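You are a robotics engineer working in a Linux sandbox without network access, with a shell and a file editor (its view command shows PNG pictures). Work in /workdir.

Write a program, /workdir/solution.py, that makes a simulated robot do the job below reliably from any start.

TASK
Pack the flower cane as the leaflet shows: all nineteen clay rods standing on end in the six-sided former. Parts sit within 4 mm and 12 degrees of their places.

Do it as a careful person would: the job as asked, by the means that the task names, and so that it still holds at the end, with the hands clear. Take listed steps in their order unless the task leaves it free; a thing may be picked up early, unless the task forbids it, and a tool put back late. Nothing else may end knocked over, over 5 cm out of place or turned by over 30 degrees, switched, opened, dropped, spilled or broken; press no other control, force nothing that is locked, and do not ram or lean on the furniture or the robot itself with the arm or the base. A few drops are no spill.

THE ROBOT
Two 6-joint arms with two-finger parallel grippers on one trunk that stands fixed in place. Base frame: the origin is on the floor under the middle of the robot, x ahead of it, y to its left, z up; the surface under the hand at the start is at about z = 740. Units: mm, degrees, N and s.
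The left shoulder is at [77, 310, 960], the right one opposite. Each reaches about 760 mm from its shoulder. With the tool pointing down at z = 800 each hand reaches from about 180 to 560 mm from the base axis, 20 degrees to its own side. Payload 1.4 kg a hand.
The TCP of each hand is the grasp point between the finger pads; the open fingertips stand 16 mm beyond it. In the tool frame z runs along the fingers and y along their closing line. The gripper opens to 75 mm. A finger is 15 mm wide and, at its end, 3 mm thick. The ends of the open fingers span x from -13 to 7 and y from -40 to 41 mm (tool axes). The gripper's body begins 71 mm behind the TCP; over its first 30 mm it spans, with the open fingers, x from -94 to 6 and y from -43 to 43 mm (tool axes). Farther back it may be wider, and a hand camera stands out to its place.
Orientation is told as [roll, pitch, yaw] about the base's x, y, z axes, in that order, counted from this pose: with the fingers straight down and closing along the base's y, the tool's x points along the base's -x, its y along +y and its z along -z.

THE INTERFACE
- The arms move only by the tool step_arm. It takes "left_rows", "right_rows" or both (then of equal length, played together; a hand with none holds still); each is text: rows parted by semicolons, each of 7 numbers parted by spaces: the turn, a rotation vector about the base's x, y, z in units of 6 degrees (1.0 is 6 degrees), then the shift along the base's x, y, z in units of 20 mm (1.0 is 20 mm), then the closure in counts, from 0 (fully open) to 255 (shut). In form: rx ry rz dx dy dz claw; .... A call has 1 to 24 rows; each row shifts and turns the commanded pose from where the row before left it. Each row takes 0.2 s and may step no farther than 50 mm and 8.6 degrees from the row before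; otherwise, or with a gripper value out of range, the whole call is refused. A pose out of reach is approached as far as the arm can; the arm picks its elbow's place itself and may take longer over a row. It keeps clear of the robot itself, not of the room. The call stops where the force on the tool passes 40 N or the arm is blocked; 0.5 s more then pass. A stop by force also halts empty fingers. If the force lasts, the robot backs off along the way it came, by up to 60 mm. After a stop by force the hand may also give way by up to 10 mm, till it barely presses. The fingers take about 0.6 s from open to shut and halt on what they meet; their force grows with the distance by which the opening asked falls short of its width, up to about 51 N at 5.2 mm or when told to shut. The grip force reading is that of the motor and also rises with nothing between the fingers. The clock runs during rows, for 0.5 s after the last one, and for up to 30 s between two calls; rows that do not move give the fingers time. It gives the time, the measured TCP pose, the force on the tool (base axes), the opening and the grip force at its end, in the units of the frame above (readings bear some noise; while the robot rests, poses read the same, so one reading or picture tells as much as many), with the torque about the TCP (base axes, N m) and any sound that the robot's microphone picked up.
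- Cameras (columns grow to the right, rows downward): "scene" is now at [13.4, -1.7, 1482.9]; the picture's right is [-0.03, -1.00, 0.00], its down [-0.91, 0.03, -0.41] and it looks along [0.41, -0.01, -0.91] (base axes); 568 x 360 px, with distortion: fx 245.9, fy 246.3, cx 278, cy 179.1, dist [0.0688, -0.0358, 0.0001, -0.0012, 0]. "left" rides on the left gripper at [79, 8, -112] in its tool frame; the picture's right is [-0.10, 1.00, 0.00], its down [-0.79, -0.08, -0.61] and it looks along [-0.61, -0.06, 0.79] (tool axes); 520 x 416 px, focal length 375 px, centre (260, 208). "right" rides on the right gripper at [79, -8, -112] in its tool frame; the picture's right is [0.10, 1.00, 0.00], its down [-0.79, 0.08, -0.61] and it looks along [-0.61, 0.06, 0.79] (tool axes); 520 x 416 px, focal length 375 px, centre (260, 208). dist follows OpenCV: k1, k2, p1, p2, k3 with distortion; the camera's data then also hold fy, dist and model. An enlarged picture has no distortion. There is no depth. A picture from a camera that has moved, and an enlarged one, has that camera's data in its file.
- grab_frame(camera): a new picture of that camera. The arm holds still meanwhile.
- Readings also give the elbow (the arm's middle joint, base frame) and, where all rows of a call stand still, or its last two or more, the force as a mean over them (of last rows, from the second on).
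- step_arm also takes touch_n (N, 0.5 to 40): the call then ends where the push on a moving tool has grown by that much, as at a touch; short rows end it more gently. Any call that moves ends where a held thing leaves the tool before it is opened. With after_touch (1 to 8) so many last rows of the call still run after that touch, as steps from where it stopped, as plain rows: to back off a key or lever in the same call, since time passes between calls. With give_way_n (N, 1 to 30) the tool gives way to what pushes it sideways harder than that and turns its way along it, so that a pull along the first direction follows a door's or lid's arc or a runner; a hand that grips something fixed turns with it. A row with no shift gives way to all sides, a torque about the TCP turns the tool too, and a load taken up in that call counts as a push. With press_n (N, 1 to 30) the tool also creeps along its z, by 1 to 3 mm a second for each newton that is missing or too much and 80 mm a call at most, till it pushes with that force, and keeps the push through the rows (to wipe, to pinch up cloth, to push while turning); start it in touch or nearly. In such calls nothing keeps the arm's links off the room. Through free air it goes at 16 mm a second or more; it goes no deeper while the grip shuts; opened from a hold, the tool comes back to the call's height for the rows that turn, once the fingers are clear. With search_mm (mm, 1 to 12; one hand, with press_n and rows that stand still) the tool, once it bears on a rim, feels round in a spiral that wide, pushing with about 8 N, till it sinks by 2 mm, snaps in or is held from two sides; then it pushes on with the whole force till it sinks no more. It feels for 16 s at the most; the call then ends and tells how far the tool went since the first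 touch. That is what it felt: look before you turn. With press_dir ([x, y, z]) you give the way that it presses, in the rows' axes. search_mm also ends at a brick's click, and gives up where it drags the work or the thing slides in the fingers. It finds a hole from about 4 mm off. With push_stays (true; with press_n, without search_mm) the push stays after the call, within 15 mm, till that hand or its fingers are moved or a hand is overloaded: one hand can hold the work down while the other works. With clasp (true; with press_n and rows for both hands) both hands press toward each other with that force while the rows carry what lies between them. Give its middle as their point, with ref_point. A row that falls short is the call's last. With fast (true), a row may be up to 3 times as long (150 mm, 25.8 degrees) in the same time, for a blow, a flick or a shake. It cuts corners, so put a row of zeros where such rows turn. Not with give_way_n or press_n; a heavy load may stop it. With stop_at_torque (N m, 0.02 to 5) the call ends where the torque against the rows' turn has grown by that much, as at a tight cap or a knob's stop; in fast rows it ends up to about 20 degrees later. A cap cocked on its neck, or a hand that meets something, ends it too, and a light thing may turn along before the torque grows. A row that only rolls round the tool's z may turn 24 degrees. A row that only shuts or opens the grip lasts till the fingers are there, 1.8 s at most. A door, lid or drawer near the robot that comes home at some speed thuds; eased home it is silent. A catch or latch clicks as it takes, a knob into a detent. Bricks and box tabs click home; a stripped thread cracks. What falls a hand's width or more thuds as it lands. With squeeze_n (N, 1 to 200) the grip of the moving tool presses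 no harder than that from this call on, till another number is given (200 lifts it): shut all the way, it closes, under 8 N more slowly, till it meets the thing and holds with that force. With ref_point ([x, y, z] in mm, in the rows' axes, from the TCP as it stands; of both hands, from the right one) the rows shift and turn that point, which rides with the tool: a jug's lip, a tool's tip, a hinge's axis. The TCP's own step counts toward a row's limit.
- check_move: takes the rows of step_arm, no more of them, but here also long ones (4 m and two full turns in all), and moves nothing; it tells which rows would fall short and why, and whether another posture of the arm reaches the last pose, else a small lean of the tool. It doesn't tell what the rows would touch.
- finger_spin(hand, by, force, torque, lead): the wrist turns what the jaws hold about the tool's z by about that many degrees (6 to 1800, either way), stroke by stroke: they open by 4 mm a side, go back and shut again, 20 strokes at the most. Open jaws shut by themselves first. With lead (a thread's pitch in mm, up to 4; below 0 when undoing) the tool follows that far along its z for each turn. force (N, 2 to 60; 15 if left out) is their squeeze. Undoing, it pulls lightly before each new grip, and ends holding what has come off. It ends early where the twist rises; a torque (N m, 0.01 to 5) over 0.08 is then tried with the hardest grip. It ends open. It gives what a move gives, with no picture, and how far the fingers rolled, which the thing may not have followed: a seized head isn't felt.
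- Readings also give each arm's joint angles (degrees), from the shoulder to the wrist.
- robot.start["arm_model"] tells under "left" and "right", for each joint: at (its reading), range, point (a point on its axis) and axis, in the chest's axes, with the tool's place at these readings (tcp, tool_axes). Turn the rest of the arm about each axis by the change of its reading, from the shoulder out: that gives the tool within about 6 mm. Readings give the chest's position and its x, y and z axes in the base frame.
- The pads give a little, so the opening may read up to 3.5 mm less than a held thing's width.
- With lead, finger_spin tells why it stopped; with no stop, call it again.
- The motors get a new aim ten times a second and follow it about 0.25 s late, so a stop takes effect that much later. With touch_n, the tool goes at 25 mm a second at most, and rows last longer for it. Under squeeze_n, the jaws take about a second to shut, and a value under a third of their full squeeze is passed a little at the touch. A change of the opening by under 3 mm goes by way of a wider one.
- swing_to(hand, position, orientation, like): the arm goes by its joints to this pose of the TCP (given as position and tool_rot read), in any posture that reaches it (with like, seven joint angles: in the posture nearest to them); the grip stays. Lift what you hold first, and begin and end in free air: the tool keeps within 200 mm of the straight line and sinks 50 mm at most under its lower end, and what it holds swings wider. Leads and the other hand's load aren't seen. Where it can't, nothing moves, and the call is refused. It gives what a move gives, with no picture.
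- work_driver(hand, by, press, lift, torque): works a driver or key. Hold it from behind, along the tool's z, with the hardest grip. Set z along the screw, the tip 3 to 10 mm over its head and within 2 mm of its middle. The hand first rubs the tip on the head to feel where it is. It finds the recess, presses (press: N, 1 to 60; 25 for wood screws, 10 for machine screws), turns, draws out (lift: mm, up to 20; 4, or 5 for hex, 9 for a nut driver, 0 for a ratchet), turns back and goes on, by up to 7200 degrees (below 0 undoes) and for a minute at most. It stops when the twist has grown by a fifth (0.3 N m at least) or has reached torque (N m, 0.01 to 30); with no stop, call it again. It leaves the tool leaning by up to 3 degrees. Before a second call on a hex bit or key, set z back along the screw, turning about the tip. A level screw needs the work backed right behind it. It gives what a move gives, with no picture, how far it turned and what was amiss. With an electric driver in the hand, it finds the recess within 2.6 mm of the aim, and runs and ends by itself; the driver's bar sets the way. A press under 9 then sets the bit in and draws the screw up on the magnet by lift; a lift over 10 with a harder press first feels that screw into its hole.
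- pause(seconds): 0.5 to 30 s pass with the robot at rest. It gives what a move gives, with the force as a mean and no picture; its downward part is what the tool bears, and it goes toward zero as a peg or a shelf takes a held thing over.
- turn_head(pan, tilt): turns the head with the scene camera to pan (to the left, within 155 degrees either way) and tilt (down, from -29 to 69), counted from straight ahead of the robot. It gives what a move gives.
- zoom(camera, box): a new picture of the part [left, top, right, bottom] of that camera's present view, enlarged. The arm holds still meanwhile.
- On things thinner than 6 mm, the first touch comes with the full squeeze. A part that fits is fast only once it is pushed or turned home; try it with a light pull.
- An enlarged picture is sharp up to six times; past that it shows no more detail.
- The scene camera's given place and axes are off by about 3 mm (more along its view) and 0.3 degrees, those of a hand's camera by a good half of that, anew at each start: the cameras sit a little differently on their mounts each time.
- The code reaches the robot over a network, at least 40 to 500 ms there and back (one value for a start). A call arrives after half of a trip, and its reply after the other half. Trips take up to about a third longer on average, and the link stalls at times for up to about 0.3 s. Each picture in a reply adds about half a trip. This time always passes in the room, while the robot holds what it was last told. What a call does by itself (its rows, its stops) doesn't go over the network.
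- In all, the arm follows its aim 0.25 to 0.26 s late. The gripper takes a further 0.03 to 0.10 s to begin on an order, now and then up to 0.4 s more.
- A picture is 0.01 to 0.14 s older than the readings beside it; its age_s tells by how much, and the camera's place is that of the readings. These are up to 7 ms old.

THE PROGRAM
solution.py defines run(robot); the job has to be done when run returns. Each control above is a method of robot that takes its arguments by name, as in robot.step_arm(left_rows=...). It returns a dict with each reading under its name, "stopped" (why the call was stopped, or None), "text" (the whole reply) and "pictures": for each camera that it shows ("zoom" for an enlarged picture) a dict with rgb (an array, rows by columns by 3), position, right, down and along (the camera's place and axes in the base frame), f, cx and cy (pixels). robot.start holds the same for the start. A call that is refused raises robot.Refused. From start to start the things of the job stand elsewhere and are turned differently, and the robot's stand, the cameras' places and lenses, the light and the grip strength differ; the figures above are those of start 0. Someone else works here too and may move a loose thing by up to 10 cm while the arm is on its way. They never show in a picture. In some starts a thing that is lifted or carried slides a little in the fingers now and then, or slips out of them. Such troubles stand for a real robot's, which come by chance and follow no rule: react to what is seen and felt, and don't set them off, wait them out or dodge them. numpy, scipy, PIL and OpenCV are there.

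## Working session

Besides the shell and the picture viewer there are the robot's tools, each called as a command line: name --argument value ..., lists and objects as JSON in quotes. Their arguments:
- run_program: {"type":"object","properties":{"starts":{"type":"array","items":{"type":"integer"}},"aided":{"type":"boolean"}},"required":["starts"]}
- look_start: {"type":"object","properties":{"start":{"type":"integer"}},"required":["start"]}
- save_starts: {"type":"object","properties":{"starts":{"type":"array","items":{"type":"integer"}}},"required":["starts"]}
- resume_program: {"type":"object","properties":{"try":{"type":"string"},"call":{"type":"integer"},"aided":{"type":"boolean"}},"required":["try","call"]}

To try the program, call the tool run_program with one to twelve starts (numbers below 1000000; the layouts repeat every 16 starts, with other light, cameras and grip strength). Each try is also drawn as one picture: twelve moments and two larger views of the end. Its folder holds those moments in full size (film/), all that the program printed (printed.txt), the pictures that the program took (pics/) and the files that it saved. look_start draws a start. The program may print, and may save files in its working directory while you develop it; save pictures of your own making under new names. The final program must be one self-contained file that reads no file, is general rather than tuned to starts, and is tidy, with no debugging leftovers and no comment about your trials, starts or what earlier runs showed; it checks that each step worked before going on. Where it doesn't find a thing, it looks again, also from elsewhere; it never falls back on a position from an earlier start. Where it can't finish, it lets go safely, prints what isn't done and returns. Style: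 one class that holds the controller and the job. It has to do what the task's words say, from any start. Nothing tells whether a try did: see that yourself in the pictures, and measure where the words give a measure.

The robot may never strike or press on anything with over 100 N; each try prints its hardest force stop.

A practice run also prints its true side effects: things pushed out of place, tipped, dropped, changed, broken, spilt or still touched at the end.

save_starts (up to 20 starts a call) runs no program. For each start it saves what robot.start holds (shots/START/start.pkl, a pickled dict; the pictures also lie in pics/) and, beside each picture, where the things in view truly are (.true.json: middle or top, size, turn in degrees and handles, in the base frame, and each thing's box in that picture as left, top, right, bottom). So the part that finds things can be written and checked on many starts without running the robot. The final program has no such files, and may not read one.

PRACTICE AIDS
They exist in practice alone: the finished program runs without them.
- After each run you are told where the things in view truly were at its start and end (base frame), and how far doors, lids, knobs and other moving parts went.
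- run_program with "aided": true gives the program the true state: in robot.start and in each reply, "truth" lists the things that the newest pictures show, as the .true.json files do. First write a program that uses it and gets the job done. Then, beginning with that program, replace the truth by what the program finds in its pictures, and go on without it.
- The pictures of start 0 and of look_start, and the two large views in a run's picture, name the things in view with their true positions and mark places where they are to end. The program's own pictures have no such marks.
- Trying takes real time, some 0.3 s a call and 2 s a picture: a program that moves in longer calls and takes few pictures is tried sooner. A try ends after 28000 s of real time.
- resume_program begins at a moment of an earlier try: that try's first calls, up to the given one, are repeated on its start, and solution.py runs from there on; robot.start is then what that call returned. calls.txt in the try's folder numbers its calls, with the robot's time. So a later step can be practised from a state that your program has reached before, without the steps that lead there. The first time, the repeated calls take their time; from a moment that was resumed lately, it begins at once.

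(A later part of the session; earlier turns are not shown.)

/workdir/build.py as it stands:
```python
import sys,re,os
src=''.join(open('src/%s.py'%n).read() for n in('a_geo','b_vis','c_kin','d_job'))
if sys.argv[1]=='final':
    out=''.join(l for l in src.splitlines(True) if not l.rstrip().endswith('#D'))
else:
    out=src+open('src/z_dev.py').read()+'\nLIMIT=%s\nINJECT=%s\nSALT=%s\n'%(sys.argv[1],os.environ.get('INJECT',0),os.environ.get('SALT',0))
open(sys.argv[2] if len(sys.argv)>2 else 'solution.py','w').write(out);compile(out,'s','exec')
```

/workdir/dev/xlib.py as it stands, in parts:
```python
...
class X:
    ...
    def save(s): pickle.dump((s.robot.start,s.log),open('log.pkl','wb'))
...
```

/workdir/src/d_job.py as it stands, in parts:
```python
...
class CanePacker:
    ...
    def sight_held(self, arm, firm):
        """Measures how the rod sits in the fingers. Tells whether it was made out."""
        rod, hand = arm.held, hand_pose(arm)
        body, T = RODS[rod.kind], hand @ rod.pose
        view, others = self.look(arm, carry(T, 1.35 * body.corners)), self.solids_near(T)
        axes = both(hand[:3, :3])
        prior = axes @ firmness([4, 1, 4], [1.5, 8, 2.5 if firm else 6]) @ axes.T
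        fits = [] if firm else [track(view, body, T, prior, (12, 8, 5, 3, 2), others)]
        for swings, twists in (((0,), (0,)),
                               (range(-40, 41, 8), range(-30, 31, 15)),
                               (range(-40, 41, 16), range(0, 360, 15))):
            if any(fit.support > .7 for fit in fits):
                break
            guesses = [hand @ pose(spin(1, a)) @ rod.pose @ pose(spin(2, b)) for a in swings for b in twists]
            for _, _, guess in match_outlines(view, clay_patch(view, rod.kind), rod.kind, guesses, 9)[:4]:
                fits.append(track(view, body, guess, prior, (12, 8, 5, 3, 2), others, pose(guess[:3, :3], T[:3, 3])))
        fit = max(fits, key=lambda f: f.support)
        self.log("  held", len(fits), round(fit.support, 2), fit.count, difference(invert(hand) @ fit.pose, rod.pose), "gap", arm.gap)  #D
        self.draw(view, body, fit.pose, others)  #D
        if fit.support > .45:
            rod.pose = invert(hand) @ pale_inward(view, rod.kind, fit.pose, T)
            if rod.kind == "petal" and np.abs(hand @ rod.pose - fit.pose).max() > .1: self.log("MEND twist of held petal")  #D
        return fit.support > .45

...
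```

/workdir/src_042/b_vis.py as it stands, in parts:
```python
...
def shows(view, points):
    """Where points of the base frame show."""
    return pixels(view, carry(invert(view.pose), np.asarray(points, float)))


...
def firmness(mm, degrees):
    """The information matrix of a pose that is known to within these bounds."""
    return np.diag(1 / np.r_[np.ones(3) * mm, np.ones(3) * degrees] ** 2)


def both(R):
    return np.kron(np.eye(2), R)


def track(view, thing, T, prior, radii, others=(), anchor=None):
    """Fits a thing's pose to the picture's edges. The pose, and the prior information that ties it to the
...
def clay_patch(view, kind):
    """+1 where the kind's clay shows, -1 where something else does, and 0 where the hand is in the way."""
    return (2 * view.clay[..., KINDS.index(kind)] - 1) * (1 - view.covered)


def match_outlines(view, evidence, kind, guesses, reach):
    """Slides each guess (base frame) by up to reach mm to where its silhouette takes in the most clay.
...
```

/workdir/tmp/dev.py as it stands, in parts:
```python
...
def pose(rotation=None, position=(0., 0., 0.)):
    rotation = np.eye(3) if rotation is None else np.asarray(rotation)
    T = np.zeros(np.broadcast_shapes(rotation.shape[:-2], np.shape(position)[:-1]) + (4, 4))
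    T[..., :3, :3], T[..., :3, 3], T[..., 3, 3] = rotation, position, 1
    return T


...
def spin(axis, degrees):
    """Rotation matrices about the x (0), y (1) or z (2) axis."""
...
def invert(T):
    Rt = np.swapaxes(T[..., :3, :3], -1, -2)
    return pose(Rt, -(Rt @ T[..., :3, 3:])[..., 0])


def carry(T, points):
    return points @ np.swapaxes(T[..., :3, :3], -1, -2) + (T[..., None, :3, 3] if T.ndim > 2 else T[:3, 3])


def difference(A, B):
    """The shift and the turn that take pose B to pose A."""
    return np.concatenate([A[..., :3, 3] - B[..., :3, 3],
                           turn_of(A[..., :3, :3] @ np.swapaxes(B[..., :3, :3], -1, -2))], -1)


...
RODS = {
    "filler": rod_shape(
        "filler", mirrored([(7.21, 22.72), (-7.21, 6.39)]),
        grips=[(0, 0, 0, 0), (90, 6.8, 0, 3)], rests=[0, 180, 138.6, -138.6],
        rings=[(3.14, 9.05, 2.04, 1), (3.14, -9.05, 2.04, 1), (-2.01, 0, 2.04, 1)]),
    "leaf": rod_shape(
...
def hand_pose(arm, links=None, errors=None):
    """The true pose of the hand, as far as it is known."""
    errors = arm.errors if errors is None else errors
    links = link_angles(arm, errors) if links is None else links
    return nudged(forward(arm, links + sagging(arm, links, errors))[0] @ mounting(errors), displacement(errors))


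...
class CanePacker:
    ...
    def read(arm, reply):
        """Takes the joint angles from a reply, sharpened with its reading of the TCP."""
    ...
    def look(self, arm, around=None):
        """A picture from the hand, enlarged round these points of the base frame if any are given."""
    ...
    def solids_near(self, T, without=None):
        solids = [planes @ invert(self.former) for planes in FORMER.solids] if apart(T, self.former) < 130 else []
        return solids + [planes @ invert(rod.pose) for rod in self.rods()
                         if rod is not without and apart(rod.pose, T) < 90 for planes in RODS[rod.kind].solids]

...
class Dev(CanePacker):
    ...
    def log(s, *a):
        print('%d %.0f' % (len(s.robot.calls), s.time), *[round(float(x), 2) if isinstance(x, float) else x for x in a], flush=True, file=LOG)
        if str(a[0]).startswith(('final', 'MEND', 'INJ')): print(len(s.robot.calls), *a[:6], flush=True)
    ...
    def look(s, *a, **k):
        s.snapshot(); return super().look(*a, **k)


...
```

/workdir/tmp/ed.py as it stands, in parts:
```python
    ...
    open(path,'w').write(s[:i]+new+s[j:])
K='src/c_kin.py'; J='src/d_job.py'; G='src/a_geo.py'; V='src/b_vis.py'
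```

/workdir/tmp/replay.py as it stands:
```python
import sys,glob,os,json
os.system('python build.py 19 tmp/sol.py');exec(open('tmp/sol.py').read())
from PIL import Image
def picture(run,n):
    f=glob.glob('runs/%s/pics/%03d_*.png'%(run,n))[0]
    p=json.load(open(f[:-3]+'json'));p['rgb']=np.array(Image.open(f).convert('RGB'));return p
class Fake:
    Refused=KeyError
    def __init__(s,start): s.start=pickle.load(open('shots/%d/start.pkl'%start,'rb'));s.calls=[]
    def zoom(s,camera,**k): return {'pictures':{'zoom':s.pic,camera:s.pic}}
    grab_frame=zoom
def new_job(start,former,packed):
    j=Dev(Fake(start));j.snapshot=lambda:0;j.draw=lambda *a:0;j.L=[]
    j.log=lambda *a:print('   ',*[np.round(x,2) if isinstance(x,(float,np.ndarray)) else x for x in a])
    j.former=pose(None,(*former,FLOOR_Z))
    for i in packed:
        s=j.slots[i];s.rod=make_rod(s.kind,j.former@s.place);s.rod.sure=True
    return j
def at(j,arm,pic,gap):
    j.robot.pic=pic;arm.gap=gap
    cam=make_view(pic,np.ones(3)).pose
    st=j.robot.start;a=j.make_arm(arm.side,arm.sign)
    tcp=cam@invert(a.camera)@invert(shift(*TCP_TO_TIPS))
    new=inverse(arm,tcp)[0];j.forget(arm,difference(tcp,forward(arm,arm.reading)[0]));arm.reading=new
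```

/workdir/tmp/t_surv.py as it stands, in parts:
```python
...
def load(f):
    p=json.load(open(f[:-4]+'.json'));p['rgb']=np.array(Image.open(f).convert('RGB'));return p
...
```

```bash
cd /workdir; python build.py final; cp solution.py tmp/solution_final_047.py; cp -r src src_047; python tmp/lint.py solution.py; ls runs/044_start499 | grep -E "dbg_0(19|20|21)"; grep -v -E "glide|former|steer|travel|still held|other" runs/044_start499/log.txt | cut -c1-150 | sed -n 91,140p; python - <<'E'
from PIL import Image, ImageDraw
import glob,os
fs=sorted(glob.glob('runs/044_start499/dbg_0193_*')+glob.glob('runs/044_start499/dbg_020[0-9]_*')+glob.glob('runs/044_start499/dbg_0211_*'))[:3]
im=Image.new('RGB',(620*3,496))
for i,f in enumerate(fs):
    p=Image.open(f).convert('RGB').resize((620,496));ImageDraw.Draw(p).text((5,5),os.path.basename(f),fill=(255,0,0));im.paste(p,(i*620,0))
im.save('tmp/a.png')
E
```

```text
unread fields []
unknown self attrs set()
2154 lines; >120: 0 max 120
[]
dbg_0191_52.jpg
dbg_0191_53.jpg
dbg_0193_54.jpg
dbg_0201_55.jpg
dbg_0211_56.jpg
dbg_0213_57.jpg
224 1027   held 1 1.0 37 [ 0.06 -0.2  -0.18  0.03  0.11 -1.63] gap 25.2
224 1027 set down [ 370.2  -119.84  757.54] 19.7 stands True lean 8.0
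232 1048 plan leaf 0 right [ 366.66 -123.01  757.  ] cost 12.6 width 16.8 play 15 True tilt 40
234 1054   fits leaf []
234 1054   askew 1.0 65 90 [ 371.61 -110.61  746.55]
234 1054   rod 14 [  4.95  12.39 -10.45  84.78 -30.36 -13.47]
234 1054 plan leaf 0 right [ 369.99 -114.87  749.56] cost 22.7 width 25.8 play 15 False tilt 45
237 1065   fits leaf [(0.97, 'ly')]
237 1065   rod 14 [ 0.82  1.73 -1.22 -0.   -0.    0.37]
237 1065 plan leaf 0 right [ 370.81 -113.14  748.34] cost 20.2 width 25.8 play 15 False tilt 45
244 1086   grip 25.2 25.8
246 1089   held 1 1.0 88 [ 0.44 -0.05  0.03  0.05 -0.14 -0.05] gap 25.2
246 1089 set down [ 369.91 -119.73  757.31] 18.3 stands True lean 4.0
254 1112 plan leaf 0 right [ 371.73 -116.19  757.  ] cost 12.3 width 16.8 play 15 True tilt 40
257 1121   fits leaf [(0.87, -1)]
257 1121   rod 14 [ 0.73  0.46  1.56  0.    0.   -0.67]
257 1121 plan leaf 0 right [ 372.2  -115.93  758.02] cost 12.5 width 16.8 play 15 True tilt 40
262 1132   grip 16.3 16.8
264 1135   held 1 0.98 97 [-0.09  0.03 -0.27  0.01 -0.34 -0.09] gap 16.3
265 1136 insert cost 10.9 drop 10.6 room 2.4 [-5.  0.] [1. 0.]
271 1147   entered [ 0.12  0.05 -1.67 -0.12  0.27  0.06]
274 1153   release [ 0.31  0.89 10.22  0.16  0.17  0.18] depth [8.85]
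278 1159   placed leaf 0 0.94 103 [ 0.21  0.61  0.    0.    0.   -0.12] dz 0.7
278 1159 plan leaf 180 right [ 380.55 -448.09  763.  ] cost 2.4 width 26.6 play 15 True tilt -20
281 1167   fits leaf [(1.0, -172)]
281 1167   rod 17 [ 2.98 -3.3   1.63  0.   -0.    7.9 ]
281 1167 plan leaf 180 right [ 382.01 -449.9   764.29] cost 3.1 width 26.6 play 15 True tilt -20
286 1177   grip 26.4 26.6
288 1181   held 1 1.0 90 [ 0.37 -0.08 -1.29  0.46 -0.17 -0.02] gap 26.4
289 1182 insert cost 1.8 drop 11.1 room 2.4 [-6.4  0.2] [1. 0.]
296 1196   entered [-0.43 -0.11 -0.17 -0.05  0.08  0.1 ]
299 1202   release [-0.48  0.65  9.73  0.16  0.3  -0.07] depth [9.32]
303 1208   placed leaf 180 0.89 90 [ 0.11 -0.08  0.    0.    0.    0.15] dz 0.8
308 1224 final [0.79 1.1  0.   0.   0.8 ] mends 0 setbacks 0
```

View /workdir/tmp/a.png

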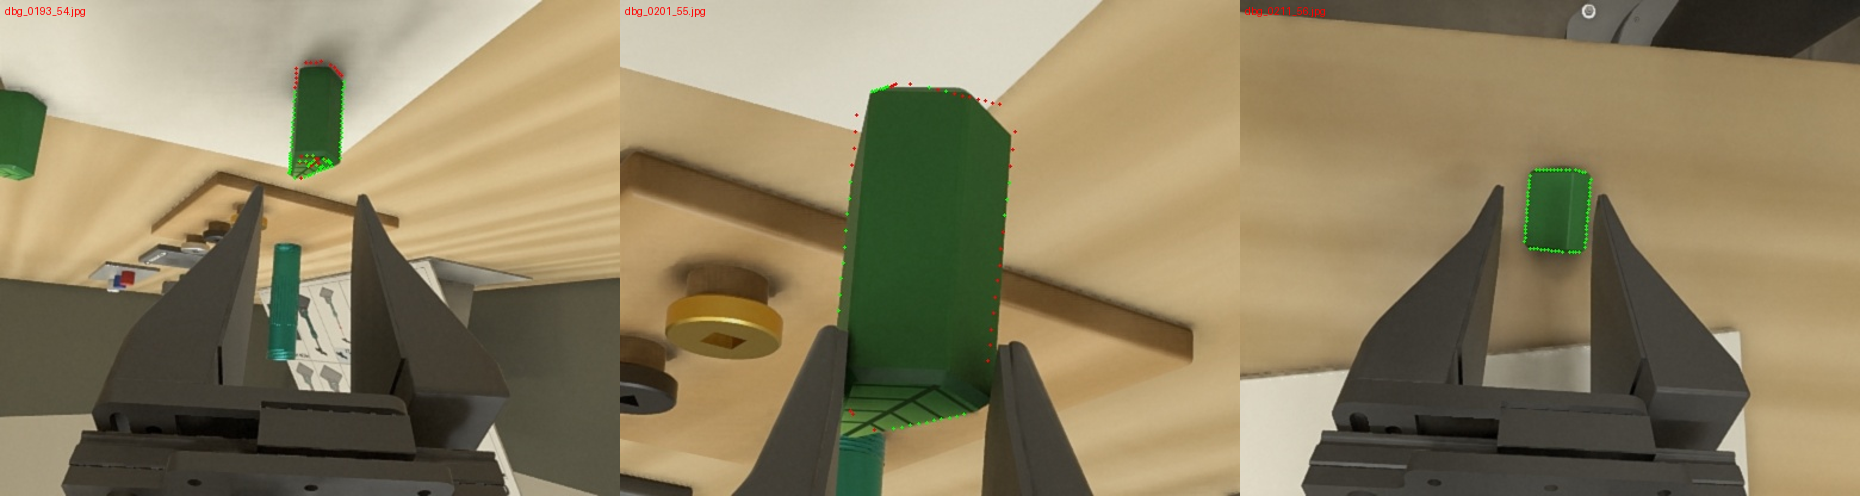

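```bash
cd /workdir; ls runs/044_start499/pics | grep png | sed -n 40,75p | tr '\n' ' '; cat > tmp/t_held.py <<'E'
exec(open('tmp/replay.py').read())
start,calls,moves,snaps=pickle.load(open('runs/044_start499/log.pkl','rb'))
print([n for n,_ in snaps if 195<n<205],[c[0] for c in calls[197:203]])
state=pickle.loads([s for n,s in snaps if n==200][0])
f=Fake(499);f.start=start
j=Dev.__new__(Dev);j.__dict__.update(state);j.robot=f;j.snapshot=lambda:0;j.draw=lambda *a:0
j.log=lambda *a:print('   ',*a)
pos=calls[200][2]['pictures']['zoom']['position']
for g in glob.glob('runs/044_start499/pics/*_zoom.json'):
    p=json.load(open(g))
    if np.allclose(p['position'],pos,atol=.2): n=int(os.path.basename(g).split('_')[0])
print(n);f.pic=picture('044_start499',n)
arm=j.arms[1];rod=arm.held;hand=hand_pose(arm);body,T=RODS[rod.kind],hand@rod.pose
view,others=j.look(arm,carry(T,1.35*body.corners)),j.solids_near(T)
axes=both(hand[:3,:3]);prior=axes@firmness([4,1,4],[1.5,8,2.5])@axes.T
fit=track(view,body,T,prior,(12,8,5,3,2),others);print('direct',fit.support,fit.count,difference(invert(hand)@fit.pose,rod.pose))
for swings,twists in (((0,),(0,)),(range(-40,41,8),range(-30,31,15))):
    guesses=[hand@pose(spin(1,a))@rod.pose@pose(spin(2,b)) for a in swings for b in twists]
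    for a,s,guess in match_outlines(view,clay_patch(view,rod.kind),rod.kind,guesses,9)[:4]:
        fit=track(view,body,guess,prior,(12,8,5,3,2),others,pose(guess[:3,:3],T[:3,3]))
        print(round(a),round(s,2),difference(invert(hand)@guess,rod.pose),round(fit.support,2),fit.count,difference(invert(hand)@fit.pose,rod.pose))
im=np.uint8(view.image).copy()
for p in shows(view,carry(T,body.corners)): cv2.circle(im,np.int32(p),2,(255,0,0),-1)
Image.fromarray(np.hstack([im,np.uint8(np.dstack([127+127*clay_patch(view,rod.kind)]*3))])).save('tmp/a.png')
E
python tmp/t_held.py; sed -n 263,285p src/b_vis.py
```

```text
430_left.png 432_left.png 435_left.png 439_zoom.png 445_right.png 452_zoom.png 455_right.png 457_right.png 459_right.png 462_right.png 463_zoom.png 466_right.png 467_zoom.png 471_zoom.png 473_right.png 479_zoom.png 482_right.png 484_right.png 486_right.png 489_right.png 494_zoom.png 496_right.png 504_zoom.png 507_right.png 515_right.png 517_right.png 528_zoom.png 531_right.png 539_right.png 542_right.png 551_zoom.png 554_right.png 563_right.png 570_zoom.png 573_right.png 575_right.png [200, 203] ['step_arm', 'step_arm', 'step_arm', 'zoom', 'swing_to', 'step_arm']
504
direct 0.8557692307692307 89 [-1.85 -0.24  3.55  1.22 -0.2   2.91]
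514 0.78 [-0.62 -0.64 -0.43  0.    0.    0.  ] 0.49 48 [-0.86 -0.35 -0.17 -1.47  0.45 -0.46]
570 0.81 [-0.94 -0.05  1.46 -0.   -8.    0.  ] 0.53 53 [-0.65 -0.47 -0.13 -1.14 -5.65  1.12]
565 0.78 [-0.59 -0.61 -0.41  0.    0.    0.  ] 0.49 48 [-0.87 -0.35 -0.15 -1.49  0.49 -0.48]
560 0.76 [ 0.2  -0.56 -2.04 -0.    8.   -0.  ] 0.56 25 [-0.53 -0.44 -0.16  0.   10.12 -0.38]
554 0.83 [ -1.45  -0.16   3.12   0.   -16.     0.  ] 0.46 46 [ -0.68  -0.4    0.3   -1.58 -11.54   1.3 ]
def match_outlines(view, evidence, kind, guesses, reach):
    """Slides each guess (base frame) by up to reach mm to where its silhouette takes in the most clay.
    Gives (area in mm2, share of the silhouette, pose), best first."""
    back = invert(view.pose)
    middle = (back @ guesses[0])[:3, 3]
    grain = .7 * view.focal[0] / middle[2]
    half, slack = 52, math.ceil(reach / .7)
    origin = pixels(view, middle)
    steps = np.arange(-half - slack, half + slack + 1) * grain
    patch = sample(cv2.blur(evidence, (math.ceil(grain) | 1,) * 2), origin + np.stack(np.meshgrid(steps, steps), -1),
                   cv2.BORDER_CONSTANT)
    patch = cv2.morphologyEx(patch, cv2.MORPH_CLOSE, np.ones((3, 3)))
    moves = np.stack(np.meshgrid(*[np.arange(-slack, slack + 1)] * 2), -1)
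    toll = np.where(np.linalg.norm(moves, axis=2) > slack, 1e4, 0)
    found = []
    for guess in guesses:
        T = back @ guess
        spots = (pixels(view, carry(T, RODS[kind].corners)) - origin) / grain + half
        inside = cv2.resize(paint(np.zeros((6 * half + 3,) * 2, np.float32), 3 * spots + 1), (2 * half + 1,) * 2,
                            interpolation=cv2.INTER_AREA)
        rim = cv2.dilate(inside, np.ones((5, 5))) - inside
        score = cv2.matchTemplate(patch, inside - .5 * rim, cv2.TM_CCORR) - .5 * rim.sum() - toll
        k = np.unravel_index(score.argmax(), score.shape)
```

View /workdir/tmp/a.png

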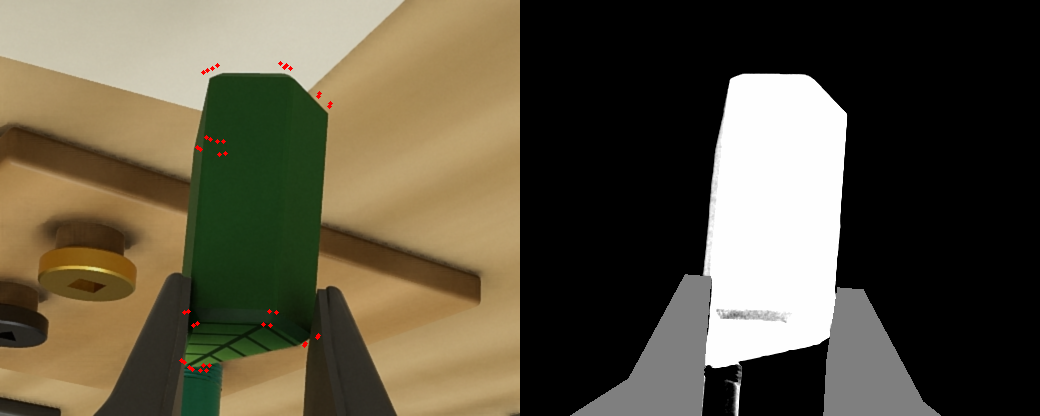

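```bash
cd /workdir; python - <<'E'
p='src/d_job.py';s=open(p).read()
def rep(a,b):
    global s
    assert s.count(a)==1,(s.count(a),a)
    s=s.replace(a,b)
rep("fits = [] if firm else [track(view, body, T, prior, (12, 8, 5, 3, 2), others)]","fits = [track(view, body, T, prior, (12, 8, 5, 3, 2), others)]")
rep("            if any(fit.support > .7 for fit in fits):\n","            if any(fit.support > .7 for fit in fits) and (len(fits) > 1 or not firm):\n")
open(p,'w').write(s)
E
cat > tmp/t_held2.py <<'E'
exec(open('tmp/replay.py').read())
import re
for R in sys.argv[1:]:
    start,calls,moves,snaps=pickle.load(open('runs/%s/log.pkl'%R,'rb'))
    log=open('runs/%s/log.txt'%R).read().splitlines()
    P={int(os.path.basename(g).split('_')[0]):json.load(open(g))['position'] for g in glob.glob('runs/%s/pics/*_zoom.json'%R)}
    for a,l in zip(log,log[1:]):
        if not(' grip ' in a and ' held ' in l): continue
        c=int(l.split()[0])-1
        S=[s for n,s in snaps if n==c]
        if not S: continue
        f=Fake(499);f.start=start
        j=Dev.__new__(Dev);j.__dict__.update(pickle.loads(S[0]));j.robot=f;j.snapshot=lambda:0;j.draw=lambda *a:0
        j.log=lambda *a:print('      new  ',*a[1:5])
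        pos=calls[c][2]['pictures']['zoom']['position']
        n=max(k for k,p in P.items() if np.allclose(p,pos,atol=.05));f.pic=picture(R,n)
        print(l[:90]);j.sight_held([x for x in j.arms if x.held][0],True)
E
ls -d runs/*/log.pkl | tail -8 | tr '\n' ' '; time python tmp/t_held2.py 044_start499 046_start508
```

```text
runs/035_start318/log.pkl runs/036_start318/log.pkl runs/037_start318/log.pkl runs/038_start318/log.pkl runs/039_start318/log.pkl runs/044_start499/log.pkl runs/045_start508/log.pkl runs/046_start508/log.pkl 50 618   held 1 0.86 80 [ 0.34 -0.11  0.27  0.7  -0.27 -0.2 ] gap 13.9
      new   2 0.86 80 [ 0.34 -0.11  0.27  0.7  -0.27 -0.2 ]
66 658   held 5 0.71 39 [-0.38 -0.04  0.79  0.17 -0.24 -1.16] gap 13.9
      new   6 0.71 39 [-0.38 -0.04  0.79  0.17 -0.24 -1.16]
85 709   held 1 0.98 101 [ 0.59 -0.02  0.02  0.29  0.12 -0.08] gap 44.0
      new   2 0.98 101 [ 0.59 -0.02  0.02  0.29  0.12 -0.08]
109 778   held 5 1.0 91 [  2.07   0.89  -0.17 -12.62   0.72   8.7 ] gap 16.3
      new   6 1.0 91 [  2.07   0.89  -0.17 -12.62   0.72   8.7 ]
125 818   held 1 0.76 42 [ 0.1   0.   -0.19 -0.15 -0.74 -0.21] gap 13.9
      new   2 0.76 42 [ 0.11  0.01 -0.19 -0.15 -0.74 -0.22]
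151 873   held 1 0.95 94 [-0.07  0.09  0.09 -0.19 -0.07  0.26] gap 13.9
      new   2 0.95 94 [-0.07  0.09  0.09 -0.19 -0.07  0.26]
177 919   held 1 1.0 94 [-0.16  0.    0.51  0.24 -0.31  0.08] gap 13.9
      new   2 1.0 94 [-0.16  0.    0.51  0.24 -0.31  0.08]
201 968   held 9 0.61 37 [  2.03   0.5   -1.56 119.91  10.19  91.59] gap 16.0
      new   2 0.86 89 [-1.85 -0.24  3.55  1.22 -0.2   2.91]
224 1027   held 1 1.0 37 [ 0.06 -0.2  -0.18  0.03  0.11 -1.63] gap 25.2
      new   2 1.0 37 [ 0.06 -0.2  -0.18  0.03  0.11 -1.63]
246 1089   held 1 1.0 88 [ 0.44 -0.05  0.03  0.05 -0.14 -0.05] gap 25.2
      new   2 1.0 88 [ 0.44 -0.05  0.03  0.05 -0.14 -0.05]
264 1135   held 1 0.98 97 [-0.09  0.03 -0.27  0.01 -0.34 -0.09] gap 16.3
      new   2 0.98 97 [-0.09  0.03 -0.27  0.01 -0.34 -0.09]
288 1181   held 1 1.0 90 [ 0.37 -0.08 -1.29  0.46 -0.17 -0.02] gap 26.4
      new   2 1.0 90 [ 0.37 -0.08 -1.29  0.46 -0.17 -0.01]
60 1180   held 1 1.0 93 [ 0.07  0.01  0.09 -0.31 -0.67  0.08] gap 18.6
      new   2 1.0 93 [ 0.07  0.01  0.09 -0.31 -0.67  0.08]
real	0m1.034s
user	0m1.088s
sys	0m0.145s
```

```bash
cd /workdir; python build.py final; cp solution.py tmp/solution_final_047.py; rm -rf src_047; cp -r src src_047; python tmp/lint.py solution.py; diff tmp/solution_final_042.py solution.py | grep -c '^[<>]'; ls runs | grep -E "start6[0-9][0-9]$"
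```

```text
unread fields []
unknown self attrs set()
2154 lines; >120: 0 max 120
[]
48
```

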